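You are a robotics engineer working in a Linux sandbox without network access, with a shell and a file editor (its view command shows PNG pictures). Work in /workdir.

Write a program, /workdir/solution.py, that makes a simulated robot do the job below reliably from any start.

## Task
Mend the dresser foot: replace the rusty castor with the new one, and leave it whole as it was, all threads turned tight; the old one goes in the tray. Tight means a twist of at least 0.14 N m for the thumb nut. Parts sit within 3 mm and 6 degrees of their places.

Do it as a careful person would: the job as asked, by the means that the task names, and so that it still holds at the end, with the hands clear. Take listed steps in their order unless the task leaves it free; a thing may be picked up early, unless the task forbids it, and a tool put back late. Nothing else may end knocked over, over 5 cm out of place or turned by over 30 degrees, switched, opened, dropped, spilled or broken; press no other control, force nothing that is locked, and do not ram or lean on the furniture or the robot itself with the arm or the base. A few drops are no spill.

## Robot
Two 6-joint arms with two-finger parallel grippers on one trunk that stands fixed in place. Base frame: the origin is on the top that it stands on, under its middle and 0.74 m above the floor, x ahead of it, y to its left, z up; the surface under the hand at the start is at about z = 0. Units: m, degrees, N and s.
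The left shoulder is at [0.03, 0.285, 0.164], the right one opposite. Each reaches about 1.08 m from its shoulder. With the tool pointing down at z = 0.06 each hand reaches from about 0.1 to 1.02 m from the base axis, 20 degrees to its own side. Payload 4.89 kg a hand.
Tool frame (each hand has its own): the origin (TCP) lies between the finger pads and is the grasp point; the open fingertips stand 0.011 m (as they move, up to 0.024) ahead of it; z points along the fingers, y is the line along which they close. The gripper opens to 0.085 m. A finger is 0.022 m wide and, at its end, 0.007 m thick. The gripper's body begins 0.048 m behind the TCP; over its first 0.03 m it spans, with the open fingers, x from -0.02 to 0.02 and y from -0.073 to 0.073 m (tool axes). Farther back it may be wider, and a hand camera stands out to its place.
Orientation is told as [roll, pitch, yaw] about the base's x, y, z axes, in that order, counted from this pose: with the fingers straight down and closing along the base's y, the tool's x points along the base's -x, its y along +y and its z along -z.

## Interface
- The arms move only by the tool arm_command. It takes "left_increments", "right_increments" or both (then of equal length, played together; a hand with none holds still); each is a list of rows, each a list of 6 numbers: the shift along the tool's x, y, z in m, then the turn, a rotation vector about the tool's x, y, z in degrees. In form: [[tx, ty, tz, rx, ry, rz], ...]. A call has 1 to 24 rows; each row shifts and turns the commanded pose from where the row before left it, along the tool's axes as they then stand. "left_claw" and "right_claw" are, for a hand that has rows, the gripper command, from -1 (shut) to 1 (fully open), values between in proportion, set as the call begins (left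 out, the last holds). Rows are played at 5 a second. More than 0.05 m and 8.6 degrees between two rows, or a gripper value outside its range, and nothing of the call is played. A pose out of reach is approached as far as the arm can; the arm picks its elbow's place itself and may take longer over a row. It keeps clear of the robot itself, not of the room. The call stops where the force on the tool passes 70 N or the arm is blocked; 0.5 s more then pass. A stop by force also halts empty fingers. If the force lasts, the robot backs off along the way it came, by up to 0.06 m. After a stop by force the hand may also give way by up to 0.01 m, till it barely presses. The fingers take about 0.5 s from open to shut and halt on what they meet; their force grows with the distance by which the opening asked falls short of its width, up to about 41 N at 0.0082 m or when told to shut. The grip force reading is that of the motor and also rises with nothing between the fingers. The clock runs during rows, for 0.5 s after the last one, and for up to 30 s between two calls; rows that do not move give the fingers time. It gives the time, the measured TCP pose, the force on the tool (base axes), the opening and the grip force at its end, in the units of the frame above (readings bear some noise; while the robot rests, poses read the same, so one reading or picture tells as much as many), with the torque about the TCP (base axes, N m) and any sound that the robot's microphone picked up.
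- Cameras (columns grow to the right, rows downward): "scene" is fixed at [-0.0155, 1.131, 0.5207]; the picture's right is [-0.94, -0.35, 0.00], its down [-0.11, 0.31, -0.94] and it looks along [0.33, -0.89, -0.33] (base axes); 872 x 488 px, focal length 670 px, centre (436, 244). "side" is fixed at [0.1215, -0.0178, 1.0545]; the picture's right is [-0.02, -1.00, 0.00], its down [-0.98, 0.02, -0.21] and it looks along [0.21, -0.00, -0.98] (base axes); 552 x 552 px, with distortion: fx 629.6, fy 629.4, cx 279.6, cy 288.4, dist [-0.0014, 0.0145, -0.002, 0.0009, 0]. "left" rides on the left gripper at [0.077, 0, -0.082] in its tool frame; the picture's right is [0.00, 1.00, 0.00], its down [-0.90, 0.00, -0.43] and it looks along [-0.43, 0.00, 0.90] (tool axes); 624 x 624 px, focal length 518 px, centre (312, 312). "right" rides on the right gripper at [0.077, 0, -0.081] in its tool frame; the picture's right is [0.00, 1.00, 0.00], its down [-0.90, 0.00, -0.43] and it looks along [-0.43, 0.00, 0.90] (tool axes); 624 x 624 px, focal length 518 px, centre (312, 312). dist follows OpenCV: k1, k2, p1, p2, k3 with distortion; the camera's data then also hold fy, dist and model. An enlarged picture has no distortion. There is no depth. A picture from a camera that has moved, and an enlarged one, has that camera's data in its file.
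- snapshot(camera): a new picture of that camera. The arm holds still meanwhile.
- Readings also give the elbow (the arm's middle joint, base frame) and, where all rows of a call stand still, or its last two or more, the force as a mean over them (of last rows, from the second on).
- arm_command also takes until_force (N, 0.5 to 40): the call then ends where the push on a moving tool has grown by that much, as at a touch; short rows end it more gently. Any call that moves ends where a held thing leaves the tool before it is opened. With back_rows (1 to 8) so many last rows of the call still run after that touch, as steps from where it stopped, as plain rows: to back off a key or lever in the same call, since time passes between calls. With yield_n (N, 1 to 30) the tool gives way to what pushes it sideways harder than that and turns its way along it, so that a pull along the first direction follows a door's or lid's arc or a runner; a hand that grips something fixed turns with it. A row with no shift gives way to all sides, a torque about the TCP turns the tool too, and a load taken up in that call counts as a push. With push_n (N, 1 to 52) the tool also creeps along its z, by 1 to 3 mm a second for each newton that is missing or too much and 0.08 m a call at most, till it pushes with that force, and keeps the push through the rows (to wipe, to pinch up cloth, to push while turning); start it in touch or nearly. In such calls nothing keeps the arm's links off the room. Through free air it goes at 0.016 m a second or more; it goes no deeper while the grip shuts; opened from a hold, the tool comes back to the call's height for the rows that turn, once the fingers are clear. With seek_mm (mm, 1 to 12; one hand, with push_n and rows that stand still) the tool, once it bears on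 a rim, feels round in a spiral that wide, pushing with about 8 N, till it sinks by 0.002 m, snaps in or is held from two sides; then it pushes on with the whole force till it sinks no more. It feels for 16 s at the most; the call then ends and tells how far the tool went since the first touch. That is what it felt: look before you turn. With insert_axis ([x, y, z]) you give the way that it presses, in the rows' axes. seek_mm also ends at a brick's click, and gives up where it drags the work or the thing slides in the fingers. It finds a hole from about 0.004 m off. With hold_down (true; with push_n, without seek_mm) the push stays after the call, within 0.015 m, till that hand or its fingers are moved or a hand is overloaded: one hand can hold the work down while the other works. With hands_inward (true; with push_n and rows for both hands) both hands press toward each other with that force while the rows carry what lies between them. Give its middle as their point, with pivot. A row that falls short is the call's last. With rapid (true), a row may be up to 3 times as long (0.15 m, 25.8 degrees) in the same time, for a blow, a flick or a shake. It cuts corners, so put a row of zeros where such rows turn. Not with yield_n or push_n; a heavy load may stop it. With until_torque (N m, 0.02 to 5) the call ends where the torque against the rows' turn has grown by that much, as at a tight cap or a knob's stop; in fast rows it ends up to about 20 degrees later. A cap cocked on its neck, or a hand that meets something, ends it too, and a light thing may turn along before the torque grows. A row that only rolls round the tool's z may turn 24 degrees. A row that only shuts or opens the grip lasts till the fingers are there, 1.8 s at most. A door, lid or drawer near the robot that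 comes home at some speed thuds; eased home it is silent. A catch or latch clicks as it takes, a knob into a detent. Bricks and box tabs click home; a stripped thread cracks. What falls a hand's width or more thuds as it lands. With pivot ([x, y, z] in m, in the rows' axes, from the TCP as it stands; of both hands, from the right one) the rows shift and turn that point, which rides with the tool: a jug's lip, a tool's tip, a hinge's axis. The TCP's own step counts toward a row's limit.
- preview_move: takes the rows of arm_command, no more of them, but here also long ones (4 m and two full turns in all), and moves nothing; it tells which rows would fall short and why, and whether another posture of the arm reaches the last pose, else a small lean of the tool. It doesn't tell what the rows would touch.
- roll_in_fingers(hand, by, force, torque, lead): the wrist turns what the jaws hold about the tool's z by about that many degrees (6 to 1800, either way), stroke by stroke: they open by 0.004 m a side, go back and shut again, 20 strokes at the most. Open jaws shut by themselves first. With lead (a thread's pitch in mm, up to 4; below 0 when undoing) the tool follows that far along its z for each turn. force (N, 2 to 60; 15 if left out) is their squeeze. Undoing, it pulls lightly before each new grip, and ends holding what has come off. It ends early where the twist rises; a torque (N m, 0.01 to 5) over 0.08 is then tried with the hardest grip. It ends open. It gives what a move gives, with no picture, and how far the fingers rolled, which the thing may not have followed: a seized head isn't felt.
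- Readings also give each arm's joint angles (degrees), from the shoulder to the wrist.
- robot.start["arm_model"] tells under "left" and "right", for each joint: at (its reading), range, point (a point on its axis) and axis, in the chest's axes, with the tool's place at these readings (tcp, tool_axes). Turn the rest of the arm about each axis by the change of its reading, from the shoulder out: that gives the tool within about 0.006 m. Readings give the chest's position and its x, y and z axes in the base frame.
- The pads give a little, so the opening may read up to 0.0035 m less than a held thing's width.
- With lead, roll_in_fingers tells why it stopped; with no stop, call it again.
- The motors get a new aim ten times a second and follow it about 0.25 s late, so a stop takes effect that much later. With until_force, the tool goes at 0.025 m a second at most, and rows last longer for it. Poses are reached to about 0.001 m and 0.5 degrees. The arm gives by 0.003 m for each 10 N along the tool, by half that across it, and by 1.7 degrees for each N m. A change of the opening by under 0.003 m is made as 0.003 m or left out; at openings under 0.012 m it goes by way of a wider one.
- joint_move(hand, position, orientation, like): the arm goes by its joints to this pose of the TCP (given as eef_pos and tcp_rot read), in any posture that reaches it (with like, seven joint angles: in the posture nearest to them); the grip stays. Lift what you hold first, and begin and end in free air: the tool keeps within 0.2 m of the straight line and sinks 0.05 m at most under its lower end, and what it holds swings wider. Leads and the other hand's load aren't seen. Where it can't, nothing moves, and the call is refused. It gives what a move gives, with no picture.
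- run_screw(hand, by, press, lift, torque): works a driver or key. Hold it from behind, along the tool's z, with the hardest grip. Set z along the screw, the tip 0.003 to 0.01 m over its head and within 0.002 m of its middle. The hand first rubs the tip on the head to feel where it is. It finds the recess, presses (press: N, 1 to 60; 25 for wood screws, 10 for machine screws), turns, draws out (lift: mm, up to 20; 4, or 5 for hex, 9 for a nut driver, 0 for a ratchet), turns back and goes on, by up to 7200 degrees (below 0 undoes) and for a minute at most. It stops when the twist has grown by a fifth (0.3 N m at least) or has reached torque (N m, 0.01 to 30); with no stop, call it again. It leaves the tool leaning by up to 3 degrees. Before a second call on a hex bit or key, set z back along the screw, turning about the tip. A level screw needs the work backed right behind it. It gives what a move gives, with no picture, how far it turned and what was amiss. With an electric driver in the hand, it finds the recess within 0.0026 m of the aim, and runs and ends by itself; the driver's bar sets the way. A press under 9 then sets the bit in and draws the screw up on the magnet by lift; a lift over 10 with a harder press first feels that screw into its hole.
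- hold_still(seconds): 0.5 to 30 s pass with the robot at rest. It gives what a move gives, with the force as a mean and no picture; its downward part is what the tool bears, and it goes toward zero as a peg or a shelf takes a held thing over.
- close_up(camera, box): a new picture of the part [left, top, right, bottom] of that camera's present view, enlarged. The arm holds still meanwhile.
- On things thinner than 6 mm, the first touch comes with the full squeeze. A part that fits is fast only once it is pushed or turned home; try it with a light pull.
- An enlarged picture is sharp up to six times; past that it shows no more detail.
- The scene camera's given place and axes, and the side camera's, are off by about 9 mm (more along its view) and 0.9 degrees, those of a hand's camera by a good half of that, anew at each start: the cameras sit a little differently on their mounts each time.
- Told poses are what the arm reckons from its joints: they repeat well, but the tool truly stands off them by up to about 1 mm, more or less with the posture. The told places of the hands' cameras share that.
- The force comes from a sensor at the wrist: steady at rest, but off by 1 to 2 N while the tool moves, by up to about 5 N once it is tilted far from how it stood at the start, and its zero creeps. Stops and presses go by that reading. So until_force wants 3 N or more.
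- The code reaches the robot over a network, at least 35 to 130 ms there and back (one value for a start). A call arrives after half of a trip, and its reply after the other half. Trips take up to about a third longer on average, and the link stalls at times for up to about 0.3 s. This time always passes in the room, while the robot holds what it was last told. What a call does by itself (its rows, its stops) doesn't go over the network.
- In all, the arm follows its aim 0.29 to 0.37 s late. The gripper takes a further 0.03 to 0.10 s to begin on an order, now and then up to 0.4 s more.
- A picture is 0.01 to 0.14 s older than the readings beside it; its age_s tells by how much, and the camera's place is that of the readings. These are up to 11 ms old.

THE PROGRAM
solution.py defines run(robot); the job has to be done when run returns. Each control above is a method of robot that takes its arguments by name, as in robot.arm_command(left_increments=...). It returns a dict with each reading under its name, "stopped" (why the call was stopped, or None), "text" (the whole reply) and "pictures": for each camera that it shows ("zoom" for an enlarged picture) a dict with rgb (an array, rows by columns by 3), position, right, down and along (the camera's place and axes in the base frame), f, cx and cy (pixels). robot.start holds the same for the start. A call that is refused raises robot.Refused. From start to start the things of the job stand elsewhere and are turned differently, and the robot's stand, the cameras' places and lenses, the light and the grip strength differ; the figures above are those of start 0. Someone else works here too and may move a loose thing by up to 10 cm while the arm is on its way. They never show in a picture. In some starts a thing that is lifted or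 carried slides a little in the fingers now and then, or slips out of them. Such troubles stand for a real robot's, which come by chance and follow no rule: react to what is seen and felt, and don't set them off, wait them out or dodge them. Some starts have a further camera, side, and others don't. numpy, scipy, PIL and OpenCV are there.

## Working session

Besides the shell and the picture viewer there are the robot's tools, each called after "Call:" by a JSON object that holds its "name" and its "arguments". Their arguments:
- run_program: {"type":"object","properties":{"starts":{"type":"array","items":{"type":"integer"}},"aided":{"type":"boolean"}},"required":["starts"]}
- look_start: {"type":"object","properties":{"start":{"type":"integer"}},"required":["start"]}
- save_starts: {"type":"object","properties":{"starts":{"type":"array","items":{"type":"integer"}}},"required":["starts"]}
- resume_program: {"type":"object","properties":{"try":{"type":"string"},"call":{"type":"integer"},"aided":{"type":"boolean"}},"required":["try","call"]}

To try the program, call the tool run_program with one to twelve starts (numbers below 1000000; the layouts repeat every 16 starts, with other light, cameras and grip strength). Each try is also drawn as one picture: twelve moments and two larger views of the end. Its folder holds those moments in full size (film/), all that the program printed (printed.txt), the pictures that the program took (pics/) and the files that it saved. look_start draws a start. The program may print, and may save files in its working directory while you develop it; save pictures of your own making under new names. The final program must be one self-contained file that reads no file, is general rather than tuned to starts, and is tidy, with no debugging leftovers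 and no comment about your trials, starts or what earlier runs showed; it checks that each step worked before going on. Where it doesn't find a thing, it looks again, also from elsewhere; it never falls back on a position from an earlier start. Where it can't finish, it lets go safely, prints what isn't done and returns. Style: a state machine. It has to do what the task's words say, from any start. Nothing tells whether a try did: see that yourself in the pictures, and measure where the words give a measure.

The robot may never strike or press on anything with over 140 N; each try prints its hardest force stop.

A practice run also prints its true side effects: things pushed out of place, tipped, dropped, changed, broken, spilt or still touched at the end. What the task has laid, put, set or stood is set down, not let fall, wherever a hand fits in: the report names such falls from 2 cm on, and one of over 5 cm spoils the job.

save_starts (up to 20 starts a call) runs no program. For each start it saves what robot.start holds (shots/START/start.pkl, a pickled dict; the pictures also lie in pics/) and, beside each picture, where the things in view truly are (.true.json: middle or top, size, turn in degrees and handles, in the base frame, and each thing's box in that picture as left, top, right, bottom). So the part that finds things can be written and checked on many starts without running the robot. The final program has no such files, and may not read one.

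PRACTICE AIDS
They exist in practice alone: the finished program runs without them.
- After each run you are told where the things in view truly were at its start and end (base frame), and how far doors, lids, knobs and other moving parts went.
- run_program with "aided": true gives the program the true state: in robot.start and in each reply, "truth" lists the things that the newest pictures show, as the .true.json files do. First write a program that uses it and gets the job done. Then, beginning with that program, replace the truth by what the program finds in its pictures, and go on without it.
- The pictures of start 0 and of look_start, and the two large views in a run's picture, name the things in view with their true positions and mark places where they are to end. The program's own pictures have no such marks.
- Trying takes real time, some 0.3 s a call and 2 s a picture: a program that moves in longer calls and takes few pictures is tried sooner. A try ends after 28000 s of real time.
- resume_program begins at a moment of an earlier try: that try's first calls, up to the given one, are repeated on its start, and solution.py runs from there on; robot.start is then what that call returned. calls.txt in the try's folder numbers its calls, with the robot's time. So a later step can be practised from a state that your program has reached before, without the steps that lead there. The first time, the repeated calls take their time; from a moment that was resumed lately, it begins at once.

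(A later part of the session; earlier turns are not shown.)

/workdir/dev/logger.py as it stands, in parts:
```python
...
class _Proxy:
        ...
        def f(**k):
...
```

```bash
cd /workdir && cat src/b_vision.py; cat dev/build.sh; cat dev/logger.py
```

```text
# ------------------------------------------------------------------ vision

class View:
    """A picture of the hand camera; mount corrects the camera's told pose."""

    def __init__(self, picture, mount, blinds=()):
        self.picture = picture
        told = np.column_stack([picture[name] for name in ('right', 'down', 'along')])
        self.axes = told @ turn(mount[3:])
        self.position = picture['position'] + told @ mount[:3]
        self.focal = picture['f']
        self.middle = np.array([picture['cx'], picture['cy']]) - 0.5
        self.clear = np.ones(picture['rgb'].shape[:2], np.uint8)
        self.blurred = {}
        for body in blinds:
            self.hide(body)

    def pixels(self, points):
        local = (points - self.position) @ self.axes
        flat = self.focal * local[..., :2] / np.maximum(local[..., 2:], MM)
        return (flat + self.middle).astype(np.float32)

    def on_level(self, pixel, z):
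        ray = self.axes @ np.append((pixel - self.middle) / self.focal, 1.)
        return self.position + ray * (z - self.position[2]) / ray[2]

    def pixel_size(self, point):
        return np.linalg.norm(point - self.position) / self.focal

    def hide(self, body):
        """Leave out of account what the hull of these points covers."""
        cv2.fillConvexPoly(self.clear, cv2.convexHull(self.pixels(body).astype(np.int32)), 0)

    def sees(self, grid):
        return cv2.remap(self.clear, self.pixels(grid), None, cv2.INTER_NEAREST) > 0

    def shades(self, blur=0.7):
        """The logarithm of the colours, in which edges look alike in any light."""
        blur = round(max(blur, 0.7), 1)
        if blur not in self.blurred:
            rgb = self.picture['rgb'].astype(np.float32)
            self.blurred[blur] = np.log(cv2.GaussianBlur(rgb, (0, 0), blur) + 8)
        return self.blurred[blur]

    def sample(self, image, grid):
        return cv2.remap(image, self.pixels(grid), None, cv2.INTER_LINEAR,
                         borderMode=cv2.BORDER_REPLICATE)


def edge_field(shades, faint):
    """Per pixel, the doubled direction of the gradient, weighted 0 to 1 by its strength."""
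    first, second = np.gradient(shades, axis=(0, 1))
    aa, bb, ab = (first * first).sum(-1), (second * second).sum(-1), (first * second).sum(-1)
    field = np.dstack([aa - bb, 2 * ab]) / (aa + bb + faint ** 2)[..., None]
    return field.astype(np.float32)


class Plan:
    """A square of one level as seen from straight above, made from a view."""

    def __init__(self, view, centre, half, step):
        ticks = np.arange(-half, half + step / 2, step)
        x, y = np.meshgrid(ticks, ticks, indexing='ij')
        self.points = centre + np.stack([x, y, 0 * x], -1)
        self.step = step
        self.seen = view.sees(self.points)
        self.shades = view.sample(view.shades(0.6 * step / view.pixel_size(centre)), self.points)
        self.edges = edge_field(self.shades, 0.06) * self.seen[..., None]

    def match(self, outline, angle=0.):
        """For each place, how well the edges follow the outline laid there (up to 1)."""
        points, normals = (np.vstack(part) @ turn(angle * UP).T for part in zip(*outline))
        cells = np.round(points[:, :2] / self.step).astype(int)
        half = np.abs(cells).max()
        doubled = 2 * np.arctan2(normals[:, 1], normals[:, 0])
        kernel = np.zeros((2 * half + 1, 2 * half + 1, 2), np.float32)
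        np.add.at(kernel, tuple((cells + half).T),
                  np.column_stack([np.cos(doubled), np.sin(doubled)]) / len(cells))
        return sum(cv2.filter2D(self.edges[..., k], -1, kernel[..., k],
                                borderType=cv2.BORDER_CONSTANT) for k in (0, 1))

    def best_match(self, outline, angles, allowed=True):
        """The score, place and angle at which an outline fits best."""
        found = []
        for angle in angles:
            score = self.match(outline, angle) * allowed
            cell = np.unravel_index(score.argmax(), score.shape)
            found.append((float(score[cell]), self.points[cell], float(angle)))
        return max(found, key=lambda match: match[0])

    def ring_mean(self, image, inner, outer):
        half = int(outer / self.step)
        radius = np.hypot(*np.mgrid[-half:half + 1, -half:half + 1]) * self.step
        kernel = ((radius >= inner) & (radius <= outer)).astype(np.float32)
        return cv2.filter2D(image, -1, kernel / kernel.sum())

    def peaks(self, score, least):
        """The places where a score has a peak, with the scores, best first."""
        size = 2 * int(8 * MM / self.step) + 1
        tops = (score >= cv2.dilate(score, np.ones((size, size)))) & (score > least)
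        return sorted(zip(self.points[tops], score[tops]), key=lambda peak: -peak[1])[:12]

    def nuts(self, least):
        red, green, blue = np.moveaxis(self.shades, -1, 0)
        brass = (green - blue) - 1.5 * (red - green)
        brighter = self.ring_mean(brass, 6 * MM, 10 * MM) - self.ring_mean(brass, 15 * MM, 20 * MM)
        score = 0.5 * self.match(NUT[:1]) + 0.3 * self.match(NUT[1:]) + np.clip(brighter, -0.1, 0.3)
        return self.peaks(score, least)

    def studs(self, least):
        steel = self.shades[..., 2] - self.shades[..., 0]
        bluer = self.ring_mean(steel, 0, 2.5 * MM) - self.ring_mean(steel, 5 * MM, 8 * MM)
        return self.peaks(0.7 * self.match(STUD) + np.clip(bluer, -0.1, 0.3), least)


def first_edges(view, points, normals, reach):
    """How far along each normal the first clear edge lies (NaN where there is none)."""
    ticks = np.arange(-reach - 1.5 * MM, reach, 0.1 * MM)
    grid = points[:, None] + ticks[:, None] * normals[:, None]
    slope = np.linalg.norm(np.gradient(view.sample(view.shades(), grid), axis=1), axis=-1)
    slope = cv2.GaussianBlur(slope, (7, 1), 1.2)
    near = ticks > -reach
    seen = view.sees(grid)[:, near].all(1)
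    grain = np.median(slope[seen][:, ~near]) if seen.any() else 0.
    slope = slope[:, near]
    least = np.maximum(0.35 * slope.max(1, keepdims=True), 3 * grain + 0.001)
    inner = slope[:, 1:-1]
    edge = (inner >= slope[:, :-2]) & (inner > slope[:, 2:]) & (inner > least)
    return np.where(edge.any(1) & seen, ticks[near][edge.argmax(1) + 1], np.nan), seen


def fit_outline(view, outline, centre, axes=np.eye(3), shift=(3, 3, 0), twist=(0, 0, 0), reach=1.5):
    """Refine the pose of a flat face from its edges.

    shift (mm) and twist (degrees) tell how far the pose may be off along and about the base
    axes, and reach (mm) how far from the outline its edges are sought. Returns the centre, the
    axes, and the share of the outline's visible part that lies on an edge.
    """
    points, normals = (np.vstack(part) for part in zip(*outline))
    parts = np.repeat(np.eye(len(outline)), [len(edge[0]) for edge in outline], 0)
    spread = np.r_[np.multiply(shift, MM), np.radians(twist), [0.5 * MM] * len(outline)]
    moved = np.zeros(len(spread))
    for span in (reach, reach, (reach + 1) / 2, 1.):
        arms, across = points @ axes.T, normals @ axes.T
        offsets, seen = first_edges(view, centre + arms, across, span * MM)
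        found = np.isfinite(offsets)
        if found.sum() < 20:
            return centre, axes, 0.
        rays = centre + arms - view.position
        levers = across - np.outer((across * rays).sum(1) / (rays @ axes[:, 2]), axes[:, 2])
        rows = (np.hstack([levers, np.cross(arms, levers), parts]) * spread)[found] / MM
        offsets = offsets[found] / MM
        weights = np.ones(len(offsets))
        for scale in (1., 0.6, 0.4, 0.3, 0.3, 0.3):
            weighted = rows.T * weights ** 2
            step = np.linalg.solve(weighted @ rows + 0.5 * np.eye(len(spread)),
                                   weighted @ offsets - 0.5 * moved)
            misses = offsets - rows @ step
            weights = 1 / (1 + (misses / scale) ** 2)
        moved[:6] += step[:6]
        centre = centre + (step * spread)[:3]
        axes = turn(np.degrees((step * spread)[3:6])) @ axes
    return centre, axes, (abs(misses) < 0.45).sum() / max(seen.sum(), len(seen) / 2)


def find_nut(view, guess, within):
    """The top of an upright nut near the guess and at its height, or None."""
    for top, _ in Plan(view, guess, within + 20 * MM, 0.6 * MM).nuts(0.45):
        if apart(top, guess) < within:
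            top, _, quality = fit_outline(view, NUT, top)
            if quality > 0.55:
                return top
    return None


def find_stud(view, guess, within):
    """The tip of a stud near the guess, or None."""
    for tip, _ in Plan(view, guess, within + 10 * MM, 0.4 * MM).studs(0.3):
        if apart(tip, guess) < within:
            tip, _, quality = fit_outline(view, STUD, tip, reach=1.)
            if quality > 0.6:
                return tip
    return None


def find_plate(view, guess, within, angles, outline=PLATE, avoid=None):
    """The centre and the axes of a castor plate's top near the guess, or None."""
    plan = Plan(view, guess, within + 0.08, max(0.8 * MM, 2 * view.pixel_size(guess)))
    allowed = apart(plan.points, guess) < within
    if avoid is not None:
        allowed &= apart(plan.points, view.on_level(view.pixels(avoid), guess[2])) > 0.05
    score, centre, angle = plan.best_match(outline, angles, allowed)
    centre, axes, quality = fit_outline(view, outline, centre, turn(angle * UP), (3, 3, 3), (3, 3, 3))
    log('PLATE', round(score, 2), round(quality, 2), centre - guess, turn_vector(axes @ turn(-angle * UP)))  # dev
    return (centre, axes) if score > 0.4 and quality > 0.45 else None


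def find_wood(view, guess, angle):
    """The centre and the angle of the foot from the outline of its wood, or None."""
    plan = Plan(view, guess, 0.26, 1.5 * MM)
    score, centre, angle = plan.best_match(WOOD, angle + np.arange(-45, 46, 1.5))
    centre, axes, _ = fit_outline(view, WOOD, centre, turn(angle * UP), twist=(0, 0, 2), reach=2.)
    log('WOOD', round(score, 2), centre - guess, round(bearing(axes[:, 0]), 1))  # dev
    return (centre, bearing(axes[:, 0])) if score > 0.5 else None


def find_wheel(view, base):
    """The way in which the wheel of a castor trails, and how well that fits (up to 1)."""
    blur = max(0.5 * MM / view.pixel_size(base + AXLE_H * UP), 1.)
    field = edge_field(view.shades(blur), 0.08 / blur)

    def score(angle):
        hull = cv2.convexHull(view.pixels(wheel_points(base, angle)))[:, 0]
        hull = np.vstack([hull, hull[:1]])
        run = np.r_[0, np.cumsum(np.linalg.norm(np.diff(hull, axis=0), axis=1))]
        marks = np.linspace(0, run[-1], 120, endpoint=False)
        rim = np.column_stack([np.interp(marks, run, hull[:, k]) for k in (0, 1)])
        doubled = 2 * np.arctan2(*(np.roll(rim, -1, 0) - np.roll(rim, 1, 0)).T[::-1])
        edges = cv2.remap(field, rim[None].astype(np.float32), None, cv2.INTER_LINEAR)[0]
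        return float(np.mean(edges[:, 0] * np.cos(doubled) - edges[:, 1] * np.sin(doubled)))

    quality, angle = max((score(angle), angle) for angle in np.arange(-180, 180, 1.5))
    return angle, quality


def find_tray(view, guess):
    """The middle of the square that best covers what is red, and the share of it seen so."""
    plan = Plan(view, at_height(guess, TRAY_RIM_Z), 0.3, 3 * MM)
    red, green, blue = np.moveaxis(plan.shades, -1, 0)
    votes = np.where((red - green) - 1.5 * abs(green - blue) > 0.25, 1., -1.) * plan.seen
    offsets = (plan.points - at_height(guess, TRAY_RIM_Z))[55:-55, 55:-55]
    scores = []
    for angle in range(0, 90, 5):
        square = abs(offsets @ turn(angle * UP)).max(-1) < TRAY_HALF
        scores.append(cv2.filter2D(votes, -1, square / square.sum(), borderType=cv2.BORDER_CONSTANT))
    score = np.max(scores, 0)
    return at_height(plan.points[score > score.max() - 0.01].mean(0), TRAY_FLOOR_Z), score.max()


def find_seated_nuts(view, guess):
    """The centre and the angle of the foot from the triangle of its three nuts, or None."""
    peaks = Plan(view, at_height(guess, SEATED_Z), 0.25, MM).nuts(0.5)
    for trio in itertools.combinations([top for top, _ in peaks], 3):
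        tops = np.array(trio)
        if abs(apart(tops, np.roll(tops, 1, 0)) - BOLT_R * 3 ** 0.5).max() < 5 * MM:
            centre = tops.mean(0)
            wood = Plan(view, at_height(centre, WOOD_Z), 0.16, 1.5 * MM)
            near = apart(wood.points, centre) < 15 * MM
            spokes = [bearing(top - centre) for top in tops]
            return centre, wood.best_match(WOOD, spokes, near)[2]
    return None


def calibrate(sights, centre, angle):
    """The camera's mount and the foot's pose from sights of the three seated nuts.

    A sight is a picture, the number of a nut and its pixel. Also returns the largest miss.
    """
    def misses(x):
        tops = corners(np.append(x[6:8], SEATED_Z), x[8])
        seen = [(View(picture, x[:6]).on_level(pixel, SEATED_Z) - tops[k])[:2] / (0.2 * MM)
                for picture, k, pixel in sights]
        return np.concatenate(seen + [x[:3] / (5 * MM), x[3:6] / 0.6])

    fit = least_squares(misses, np.r_[np.zeros(6), centre[:2], angle], loss='soft_l1',
                        x_scale=[MM] * 3 + [0.1] * 3 + [MM, MM, 0.1])
    return fit.x[:6], np.append(fit.x[6:8], WOOD_Z), fit.x[8], abs(fit.fun[:-6]).max() * 0.2 * MM

#!/bin/bash
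# dev build: logger appended.  'final' strips the dev lines.
cd /workdir
if [ "$1" = final ]; then cat src/*.py | grep -v '# dev$' > solution.py; else cat src/*.py dev/logger.py > solution.py; fi
python3 -c "import ast;ast.parse(open('solution.py').read())" && python3 -m pyflakes solution.py 2>/dev/null; wc -l solution.py

# ---- dev logger ----
_LOG=open('log.txt','w',buffering=1)
def log(*a):
    with np.printoptions(precision=4,suppress=True,linewidth=250): print(*a,file=_LOG)
class _Proxy:
    def __init__(s,r): s._r=r; s.start=r.start; s.Refused=r.Refused; s.n=0; s.last={}
    def __getattr__(s,name):
        def f(**k):
            s.n+=1
            d=getattr(s._r,name)(**k)
            txt=' | '.join(l for l in d['text'].split('\n') if not l.startswith(('left_','right_','chest','time','right joints','left joints')))
            txt=txt.replace('the force on the tool changed by as much as was asked; the commanded pose now lies on the row\'s line, as far along as the tool got','FORCE')[:260]
            if 'right_eef_pos' in d:
                side='left' if 'left_increments' in k else 'right' if 'right_increments' in k else s.last.get('side','left'); s.last['side']=side
                rows=k.get(side+'_increments',[]); a={x:(round(y,3) if isinstance(y,float) else y) for x,y in k.items() if 'increments' not in x}
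                log(f"#{s.n} t{d['time']}",side[0].upper()+f'{len(rows)}r',a or '',d[side+'_eef_pos'],d[side+'_tcp_rot'],'F',d.get(side+'_mean force',d[side+'_ft_force']),'T',d[side+'_torque'],'g',d[side+'_finger_gap'],d[side+'_gripper_force'],txt)
            else:
                log(f'#{s.n}',name,txt if name=='preview_move' else '')
                if d.get('truth') and name!='preview_move':
                    log('   TRUTH',[(t['name'].replace('castor ','').replace('thumb ',''),t['centre'],t.get('yaw',t.get('now')),t.get('tilt','')) for t in d['truth'] if 'centre' in t and t['name'] in ('thumb nut','new castor','rusty castor','dresser foot','new castor fork','rusty castor fork','tray')])
            return d
        return f
_run=run
def run(robot): _run(_Proxy(robot))
```

```bash
cd /workdir && cat dev/dg.py; cat dev/mm.py; cat dev/io_.py; ls runs/014_start3 runs/014_start3/pics | head -30; for s in 3 7; do python3 dev/dg.py runs/014_start$s/log.txt -s; done
```

```text
# digest: dg.py log [from#] [to#] [-c calls] [-t truth]
import sys,re,ast
a=[x for x in sys.argv[1:] if not x.startswith('-')]; fl=[x for x in sys.argv[1:] if x.startswith('-')]
lo=int(a[1]) if len(a)>1 else 0; hi=int(a[2]) if len(a)>2 else 10**9
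n=0; last={}; out=[]
for l in open(a[0]):
    l=l.rstrip('\n')
    if l.startswith('#'):
        n=int(l[1:].split()[0])
        if '-c' in fl and lo<=n<=hi and 'snapshot' not in l and 'preview' not in l:
            l=re.sub(r"\(left hand\)|left_|; the commanded.*|stopped in |[\[\]{}',]","",l); out.append(l[:170])
        continue
    if 'TRUTH' in l:
        t=ast.literal_eval(l.split('TRUTH')[1].strip()); ch=[]
        for e in t:
            if 'fork' in e[0]: key=e[0]; v=(round(e[2]/4),)
            else: key=e[0]; v=tuple(round(x/0.004) for x in e[1])+(round((e[2] or 0)/4) if e[0]!='nut' else 0,round((e[3] or 0)/3))
            if v not in last.setdefault(key,[]): ch.append(f"{e[0]} {e[1] if 'fork' not in e[0] else ''} {e[2]}"+(f" tilt{e[3]}" if e[3] else ''))
        last={k:[] for k in last if k in [e[0] for e in t]}|{k:v for k,v in last.items() if k not in [e[0] for e in t]}
        for e in t:
            last.setdefault(e[0],[]).append((round(e[2]/4),) if 'fork' in e[0] else tuple(round(x/0.004) for x in e[1])+(round((e[2] or 0)/4) if e[0]!='nut' else 0,round((e[3] or 0)/3)))
        if ch and '-t' in fl and lo<=n<=hi: out.append(f'   T#{n} '+'; '.join(ch))
        continue
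    if lo<=n<=hi:
        if '-s' in fl and not l.startswith(('TROUBLE',)): continue
        l=re.sub(r'(\d\.\d{4})\d+',r'\1',l); l=re.sub(r' +',' ',l).replace('[ ','[').replace('array','')
        out.append((f'@{n} ' if l.startswith(('STATE','TROUBLE')) else '  ')+l[:170])
print('\n'.join(out))
import sys,cv2,numpy as np
out=sys.argv[1]; cols=int(sys.argv[2]); sz=int(sys.argv[3]); fs=sys.argv[4:]
ims=[]
for f in fs:
    im=cv2.imread(f); h,w=im.shape[:2]; k=sz/max(h,w)
    im=cv2.resize(im,None,fx=k,fy=k,interpolation=cv2.INTER_AREA if k<1 else cv2.INTER_CUBIC)
    g=min(3,225/np.percentile(im,99.5)); im=np.clip(im*g,0,255).astype(np.uint8)
    c=np.zeros((sz,sz,3),np.uint8); c[:im.shape[0],:im.shape[1]]=im[:sz,:sz]
    cv2.putText(c,f.split('/')[-1][:-4],(4,16),0,0.5,(0,255,255),1); ims.append(c)
while len(ims)%cols: ims.append(ims[0]*0)
cv2.imwrite(out,np.vstack([np.hstack(ims[i:i+cols]) for i in range(0,len(ims),cols)]))
import json,glob,cv2,numpy as np
def load(f):
    d=json.load(open(f[:-4]+'.json')); d={k:(np.array(v) if isinstance(v,list) else v) for k,v in d.items()}
    d['rgb']=cv2.imread(f)[...,::-1].copy(); d['file']=f; return d
def pics(run): return [load(f) for f in sorted(glob.glob(run+'/pics/*.png'),key=lambda f:int(f.split('/')[-1].split('_')[0])) if '/000_' not in f]
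def tile(ims,cols,sz,out,labels=None):
    T=[]
    for i,im in enumerate(ims):
        im=np.asarray(im,np.float32)
        if im.ndim==2: im=np.dstack([im]*3)
        im=cv2.resize(im,(sz,sz),interpolation=cv2.INTER_AREA if im.shape[0]>sz else cv2.INTER_CUBIC)
        im=np.ascontiguousarray(np.clip(im*min(3,235/max(1,np.percentile(im,99))),0,255).astype(np.uint8)[...,::-1])
        if labels: cv2.putText(im,str(labels[i]),(3,13),0,0.42,(0,255,255),1)
        T.append(im)
    while len(T)%cols: T.append(T[0]*0)
    cv2.imwrite(out,np.vstack([np.hstack(T[i:i+cols]) for i in range(0,len(T),cols)]))
runs/014_start3:
calls.txt
film
film.png
log.txt
pics
printed.txt
solution.py

runs/014_start3/pics:
000_left.json
000_left.png
000_right.json
000_right.png
000_scene.json
000_scene.png
000_side.json
000_side.png
011_left.json
011_left.png
014_left.json
014_left.png
018_left.json
018_left.png
021_left.json
021_left.png
025_left.json
025_left.png
028_left.json
028_left.png
@307 TROUBLE take_nut the nut has slid in the fingers
@305 TROUBLE take_nut the nut has slid in the fingers
@324 TROUBLE take_nut the nut has slid in the fingers
```

```bash
cd /workdir && python3 dev/dg.py runs/014_start3/log.txt 295 312 -c -t; python3 dev/dg.py runs/014_start7/log.txt 296 326 -c -t;  ls runs/014_start3/pics | grep png | tr '\n' ' '; grep -n "snapshot" runs/014_start3/calls.txt | sed -n 20,32p
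```

```text
#295 t484.2 L2r  0.3453 -0.1139 0.1549 0.0 0.1 -174.9 F 0.2 -0.2 -0.7 T 0.05 0.02 -0.04 g 0.0504 0.0 
#297 t489.6 L23r claw: 1.0 0.3852 -0.1143 0.2218 0.0 25.6 0.0 F 0.5 0.6 -1.2 T -0.01 0.12 0.0 g 0.0852 0.0 
   T#298 new castor [0.366, -0.112, 0.054] -81.0
  WOOD 0.9 [-0.0006 -0.0002 0. ] 9.1
  PLATE 0.91 0.98 [0.0008 0.0002 -0.0012] [-0.066 0.6848 0.4108]
  WHEEL -3.4939 0.77
  FOOT [0.352 -0.1137 0.049 ] 9.5
@298 STATE take_nut
  SECTOR -112.0 -18.0
  WAY -68.0 10.0 10.0
#299 t493.7 L10r claw: -0.153 0.3721 -0.0515 0.1549 0.2 -0.2 -68.3 F 0.4 -0.2 0.0 T 0.05 0.07 -0.01 g 0.0363 0.0 
#300 t494.8 L2r  0.372 -0.0517 0.1041 0.2 -0.2 -68.2 F 0.2 -0.1 0.2 T 0.02 0.03 0.0 g 0.0363 0.0 
  NUT [0.4394 -0.6037 0. ]
#302 t495.9 L1r  0.3721 -0.052 0.0915 0.2 -0.2 -68.2 F 0.0 -0.1 0.3 T 0.02 0.01 -0.01 g 0.0363 0.0 
#303 t497.2 L3r until_force: 5.0 0.3722 -0.052 0.0777 0.2 -0.2 -68.2 F 0.3 0.1 0.3 T 0.01 0.06 -0.03 g 0.0363 0.0 
#304 t498.7 L3r claw: -0.718 0.3722 -0.052 0.0774 0.2 -0.2 -68.2 F 0.22 -0.01 0.63 T 0.04 0.07 -0.03 g 0.0231 34.3 
#305 t500.3 L4r until_force: 5.0 0.3722 -0.052 0.0948 0.2 -0.2 -68.2 F 0.6 0.0 -1.0 T 0.0 0.1 -0.03 g 0.0231 34.8 
#306 t501.6 L3r  0.3165 -0.071 0.0942 -0.3 -0.1 -68.2 F 1.1 -0.1 -0.2 T 0.06 0.17 -0.02 g 0.0231 34.9 
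   T#307 nut [0.317, -0.071, 0.073] -45.0 tilt1
  NUT HELD None
@307 TROUBLE take_nut the nut has slid in the fingers
@307 STATE recover
@307 STATE lay_nut
#308 t502.6 L1r until_force: 5.0 0.3167 -0.0711 0.0953 -0.3 -0.1 -68.2 F 0.9 -0.1 -0.5 T 0.03 0.14 -0.02 g 0.0231 34.5 
#309 t504.0 L3r  0.3721 -0.0516 0.0948 0.0 -0.2 -68.2 F 0.1 0.1 -0.8 T 0.0 0.04 -0.03 g 0.0231 34.9 
#310 t506.5 L15r until_force: 4.0 0.3721 -0.0516 0.0774 0.1 -0.2 -68.2 F 0.5 0.0 0.9 T 0.04 0.07 -0.01 g 0.0231 34.3 row 10 : FORCE
#311 t508.1 L3r claw: -0.153 0.3721 -0.0516 0.0774 0.1 -0.2 -68.2 F 0.44 -0.01 0.33 T 0.04 0.09 -0.01 g 0.0363 0.2 
#312 t509.0 L1r  0.3718 -0.0514 0.1044 0.1 -0.2 -68.2 F 0.4 0.1 -0.2 T 0.0 0.08 -0.02 g 0.0363 0.0 
#296 t500.1 L10r claw: -0.153 0.3394 0.0527 0.1551 0.0 0.0 -71.0 F 0.3 0.1 0.1 T -0.02 0.03 0.01 g 0.0364 0.0 
#297 t501.3 L2r  0.3393 0.052 0.1044 0.0 0.1 -71.0 F 0.1 0.3 0.4 T -0.04 0.0 0.02 g 0.0364 0.0 
  NUT [1.1593 -0.5441 0. ]
#299 t502.4 L1r  0.3409 0.0513 0.0913 0.0 0.1 -71.0 F 0.5 1.6 0.3 T -0.24 0.06 0.02 g 0.0364 0.1 
#300 t503.4 L1r  0.3408 0.0514 0.0908 0.0 0.1 -71.0 F 0.5 1.3 0.7 T -0.2 0.06 0.01 g 0.0364 0.0 
#301 t504.8 L3r until_force: 5.0 0.3405 0.052 0.0781 0.0 0.1 -71.0 F -0.2 0.1 0.6 T -0.01 -0.05 0.02 g 0.0364 0.1 
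#302 t506.4 L3r claw: -0.718 0.3406 0.052 0.0781 0.0 0.1 -71.0 F -0.3 0.42 1.2 T -0.03 -0.09 0.01 g 0.023 34.2 
#303 t508.0 L4r until_force: 5.0 0.3406 0.0521 0.0946 0.0 0.1 -71.0 F 0.5 0.7 0.0 T -0.11 0.04 -0.01 g 0.023 34.1 
#304 t509.4 L3r  0.2825 0.0383 0.0943 0.0 0.1 -71.0 F -0.4 0.5 1.0 T -0.06 -0.06 -0.01 g 0.023 34.1 
   T#305 nut [0.282, 0.038, 0.073] -48.0
  NUT HELD None
@305 TROUBLE take_nut the nut has slid in the fingers
@305 STATE recover
@305 STATE lay_nut
#306 t510.6 L1r until_force: 5.0 0.2825 0.0382 0.0942 0.0 0.1 -71.0 F -0.5 0.8 0.7 T -0.11 -0.07 -0.01 g 0.023 33.4 
#307 t512.0 L3r  0.3393 0.0533 0.0947 0.0 0.1 -71.0 F -0.6 0.9 0.0 T -0.13 -0.09 -0.01 g 0.023 34.1 
#308 t514.5 L15r until_force: 4.0 0.339 0.0533 0.0781 0.0 0.1 -71.0 F 0.4 0.1 1.2 T -0.01 0.04 0.01 g 0.023 34.1 row 10 : FORCE
#309 t516.1 L3r claw: -0.153 0.339 0.0533 0.0781 0.0 0.1 -71.0 F 0.23 0.04 0.53 T 0.03 0.01 0.01 g 0.0364 0.0 
#310 t517.1 L1r  0.3391 0.0526 0.1041 0.0 0.1 -71.0 F 0.3 0.4 0.4 T -0.04 0.03 -0.01 g 0.0364 0.0 
   T#311 nut [0.339, 0.053, 0.057] -48.0
  NUT [-0.3382 -0.0995 0. ]
@311 STATE choose
#312 t518.5 L2r  0.339 0.0528 0.155 0.0 0.1 -71.0 F 0.4 0.2 -0.3 T -0.02 0.05 -0.01 g 0.0364 0.0 
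#314 t521.3 L10r claw: 1.0 0.35 -0.0079 0.2221 0.1 25.5 -0.1 F -0.4 0.2 -1.9 T -0.03 0.08 0.02 g 0.0853 0.0 
  WOOD 0.82 [-0. 0.0004 0. ] 6.0
  PLATE 0.9 0.94 [-0. -0.0002 -0.0009] [0.3541 0.2092 0.2774]
  WHEEL -4.7491 0.82
  FOOT [0.3158 -0.0078 0.049 ] 6.2
@315 STATE take_nut
  SECTOR -118.0 -22.0
  WAY -71.0 10.0 10.0
#316 t525.4 L10r claw: -0.153 0.339 0.0536 0.155 -0.3 -0.1 -71.2 F -0.3 -0.1 0.6 T 0.03 -0.04 0.01 g 0.0364 0.2 
#317 t526.6 L2r  0.339 0.0534 0.1038 -0.3 0.0 -71.1 F 0.5 0.0 0.4 T 0.01 0.06 0.02 g 0.0364 0.1 
  NUT [0.0214 -0.0584 0. ]
#319 t527.7 L1r  0.3388 0.0526 0.0912 0.2 0.0 -71.2 F 0.2 -0.4 0.6 T 0.07 0.01 0.01 g 0.0364 0.1 
#320 t529.1 L3r until_force: 5.0 0.3385 0.0528 0.0775 0.2 0.0 -71.1 F 0.2 0.2 0.3 T -0.04 0.01 0.01 g 0.0364 0.0 
#321 t530.7 L3r claw: -0.718 0.3385 0.0528 0.0775 0.2 0.0 -71.1 F 0.33 0.34 0.76 T -0.08 0.05 0.0 g 0.023 34.6 
#322 t532.3 L4r until_force: 5.0 0.3386 0.0527 0.0946 0.2 0.0 -71.1 F 0.3 0.9 -0.5 T -0.12 0.03 -0.01 g 0.023 34.2 
#323 t533.8 L3r  0.2833 0.0374 0.0942 -0.2 0.0 -71.1 F -0.5 0.3 -0.7 T -0.04 -0.08 0.0 g 0.023 34.9 
   T#324 nut [0.283, 0.037, 0.073] -48.0
  NUT HELD None
@324 TROUBLE take_nut the nut has slid in the fingers
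@324 STATE recover
@324 STATE lay_nut
#325 t534.9 L1r until_force: 5.0 0.2828 0.0371 0.095 -0.2 0.0 -71.1 F 0.1 0.3 -0.4 T -0.04 0.02 0.0 g 0.023 34.6 
#326 t536.4 L3r  0.3391 0.0529 0.0945 0.1 0.0 -71.1 F -0.4 0.3 -0.7 T -0.04 -0.07 -0.01 g 0.023 35.0 
000_left.png 000_right.png 000_scene.png 000_side.png 011_left.png 014_left.png 018_left.png 021_left.png 025_left.png 028_left.png 032_left.png 036_left.png 118_left.png 123_left.png 126_left.png 204_left.png 209_left.png 212_left.png 280_left.png 284_left.png 287_left.png 291_left.png 298_left.png 305_left.png 308_left.png 309_left.png 312_left.png 316_left.png 320_left.png 324_left.png 331_left.png 333_left.png 335_left.png 342_left.png 345_left.png 351_left.png 358_left.png 362_left.png 365_left.png 373_left.png 389_left.png 449_left.png 454_left.png 457_left.png 463_left.png 475_left.png 535_left.png 539_left.png 542_left.png 550_left.png 562_left.png 620_left.png 624_left.png 627_left.png 631_left.png 634_left.png 635_left.png 263:263 446.8 s snapshot
266:266 448.8 s snapshot
267:267 449.5 s snapshot
270:270 451.9 s snapshot
274:274 455.1 s snapshot
277:277 457.6 s snapshot
281:281 460.9 s snapshot
288:288 475.8 s snapshot
290:290 477.4 s snapshot
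292:292 478.8 s snapshot
298:298 489.7 s snapshot
301:301 494.9 s snapshot
307:307 501.6 s snapshot
```

```bash
cd /workdir && cat >> dev/io_.py <<'E'
def picmap(run):
    ns=[int(l.split()[0]) for l in open(run+'/calls.txt') if l.split() and l.split()[0].isdigit() and l.split()[-1] in('snapshot','close_up')]
    fs=[f for f in sorted(glob.glob(run+'/pics/*.png'),key=lambda f:int(f.split('/')[-1].split('_')[0])) if '/000_' not in f]
    return dict(zip(ns,fs))
E
cat > dev/pm.py <<'E'
import sys; sys.path.insert(0,'/workdir/dev')
from io_ import *
m=picmap(sys.argv[1]); print(' '.join(m[int(n)] for n in sys.argv[2:]))
E
cat dev/t7.py | head -30; python3 dev/mm.py /tmp/a.png 2 624 $(python3 dev/pm.py runs/014_start3 307) $(python3 dev/pm.py runs/014_start7 305) $(python3 dev/pm.py runs/014_start10 303) $(python3 dev/pm.py runs/014_start3 301); python3 dev/dg.py runs/014_start10/log.txt 270 305 -c -t
```

```text
import sys,os,re,glob,numpy as np
sys.path.insert(0,'/workdir/dev'); from io_ import *
os.chdir('/tmp'); src=''.join(open(f).read() for f in sorted(glob.glob('/workdir/src/*.py')))
def log(*a):
    with np.printoptions(precision=4,suppress=True,linewidth=250): print('   ',*a)
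exec(src)
R='/workdir/runs/013_start4/pics/'; m=np.array([-0.0016,0.0021,-0.0083,0.1387,-0.4189,0.5037])
V=lambda n: View(load(R+f'{n}_left.png'),m)
print(find_seated_nuts(View(load(R+'010_left.png'),np.zeros(6)),WORK_AREA))
c=np.array([0.381,0.111,WOOD_Z])
for n in ('012','283','305','346','674'):
    v=V(n); w=find_wood(v,c,10.); p=find_plate(v,w[0]+PLATE_T*UP,4*MM,[w[1]],PLATE[:1]); print(n,w, p and (p[0],bearing(p[1][:,0])))
find_plate(V('290'),c+PLATE_T*UP,4*MM,[10.3])
for n in ('281','298','303'): print(n,find_tray(V(n),np.array([0.3,0.33,0.])))
find_plate(V('303'),np.array([0.268,0.36,TRAY_FLOOR_Z]),0.18,np.arange(0,120,3.))
for n in ('307','281'):
  for z in (TRAY_FLOOR_Z,0.057): find_plate(V(n),np.array([0.3,-0.13 if n=='307' else 0.35,z]),0.18,np.arange(0,120,3.),avoid=c)
#271 t447.4 L6r claw: 1.0 0.2267 -0.2536 0.3027 -0.1 25.4 -0.1 F -0.1 0.9 2.0 T -0.12 -0.18 0.0 g 0.0853 0.0 
  PLATE 0.92 0.96 [0.0221 -0.0148 -0.0015] [0.3351 0.1072 -0.8939]
#274 t449.6 L4r claw: 1.0 0.2487 -0.2683 0.1645 -0.1 25.8 -0.2 F -0.1 1.0 2.1 T -0.13 -0.18 0.0 g 0.0853 0.0 
  PLATE 0.9 0.99 [0.0011 0.0001 0.0003] [0.0493 0.2843 -0.9046]
  CASTOR [0.2166 -0.2687 0.0088] -162.9 16.5 0.79
  GRASP 16.5 0.0 -190.9911
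#277 t451.7 L4r claw: 0.176 0.2229 -0.2672 0.1564 -0.5 0.2 16.4 F -0.5 0.2 1.2 T -0.04 -0.06 -0.01 g 0.0503 0.1 
#278 t452.6 L1r  0.2224 -0.2665 0.1114 0.1 0.3 16.4 F -0.3 0.5 1.4 T -0.06 -0.04 0.0 g 0.0503 0.0 
  PLATE 0.83 0.83 [-0.0002 0. 0.0003] [-0.1393 0.5752 0.0243]
#280 t455.6 L11r until_force: 5.0 0.2224 -0.2666 0.0564 0.1 0.3 16.4 F -0.3 0.3 1.2 T -0.03 -0.04 0.0 g 0.0503 0.0 
#281 t457.3 L3r claw: -0.718 0.2224 -0.2666 0.0565 0.1 0.3 16.4 F -0.36 0.26 1.14 T -0.02 -0.04 0.0 g 0.0122 0.1 
@281 TROUBLE take_new_castor there is nothing between the fingers
@281 STATE recover
@281 STATE let_go
#282 t458.8 L3r claw: -0.153 0.2224 -0.2666 0.0565 0.1 0.3 16.4 F -0.35 0.28 1.13 T -0.03 -0.06 0.01 g 0.0364 0.0 
#283 t460.1 L3r  0.222 -0.2668 0.1551 0.0 0.3 16.4 F -0.3 0.6 0.8 T -0.09 -0.04 -0.01 g 0.0364 0.0 
@283 STATE choose
#285 t462.0 L6r claw: 1.0 0.2862 -0.0141 0.2218 -0.2 25.4 0.1 F -0.1 0.8 1.6 T -0.09 -0.17 -0.02 g 0.0853 0.1 
   T#286 new castor [0.28, -0.25, 0.014] 107.0
  WOOD 0.83 [-0.0001 0.0006 0. ] 6.1
  FOOT [0.2534 -0.0134 0.049 ] 6.1
@286 STATE take_new_castor
#288 t465.2 L6r claw: 1.0 0.2499 -0.2682 0.2614 0.3 25.4 0.2 F 0.2 1.1 2.2 T -0.12 -0.13 0.01 g 0.0853 0.0 
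  PLATE 0.8 0.95 [0.0764 0.0227 -0.0009] [-0.4135 1.3101 -1.1104]
#291 t467.3 L3r claw: 1.0 0.3277 -0.2456 0.1649 0.2 25.6 0.2 F -0.2 0.8 2.0 T -0.08 -0.19 -0.02 g 0.0853 0.1 
  PLATE 0.9 0.99 [0.0008 0.0002 -0.0003] [0.0723 0.1764 0.8532]
  CASTOR [0.2939 -0.2458 0.0089] -163.1 16.5 0.82
  GRASP 16.5 0.0 -190.7920
#294 t469.4 L4r claw: 0.176 0.2997 -0.2442 0.1553 -0.3 0.0 16.3 F -0.3 0.3 0.9 T -0.04 -0.03 0.01 g 0.0503 0.0 
#295 t470.3 L1r  0.2997 -0.2445 0.1117 0.3 0.0 16.3 F -0.2 0.5 1.0 T -0.09 -0.03 0.0 g 0.0503 0.0 
  PLATE 0.83 0.87 [-0.0004 0. 0.0007] [-0.1678 1.0497 -0.0102]
#297 t473.3 L11r until_force: 5.0 0.2996 -0.2442 0.0565 0.2 0.0 16.3 F -0.3 0.8 1.3 T -0.11 -0.03 -0.01 g 0.0503 0.0 
#298 t474.8 L3r claw: -0.718 0.2996 -0.2442 0.0567 0.2 0.0 16.2 F -0.54 0.71 2.17 T -0.16 -0.09 0.01 g 0.0248 39.1 
#299 t475.9 L2r until_force: 10.0 0.2993 -0.2438 0.0644 0.2 0.0 16.2 F -0.3 0.4 -1.4 T -0.07 -0.05 -0.01 g 0.0248 39.1 
@299 STATE bring_to_foot
#300 t481.4 L24r  0.285 -0.2309 0.0649 0.1 -0.3 -174.1 F -0.6 0.8 -1.5 T -0.11 -0.07 0.0 g 0.0248 38.9 
#301 t482.7 L3r  0.2848 -0.2306 0.1261 0.1 -0.3 -174.0 F -0.1 0.0 -1.8 T 0.0 0.0 0.0 g 0.0248 38.7 
#302 t485.1 L8r  0.2177 -0.0171 0.125 0.1 -0.3 -174.0 F -0.1 0.2 -1.5 T -0.04 0.0 -0.01 g 0.0248 38.5 
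   T#303 new castor [0.237, -0.014, 0.082] -79.0; new fork  -5.3
  PLATE 0.72 0.99 [-0.0001 -0.0008 -0.0002] [0.041 0.0005 -0.7006]
  STUDS {}
@303 TROUBLE bring_to_foot the studs are not where they were
@303 STATE recover
@303 STATE set_castor_down
#304 t488.1 L9r  0.2929 -0.246 0.1249 0.0 -0.3 -174.4 F -0.6 0.9 -1.7 T -0.15 -0.06 0.02 g 0.0248 39.0 
@304 STATE let_go
#305 t493.7 L24r until_force: 4.0 0.2931 -0.2458 0.0566 -0.1 -0.2 -174.4 F -0.8 0.8 -0.5 T -0.11 -0.1 0.01 g 0.0248 38.8 row 24 : FORCE
```

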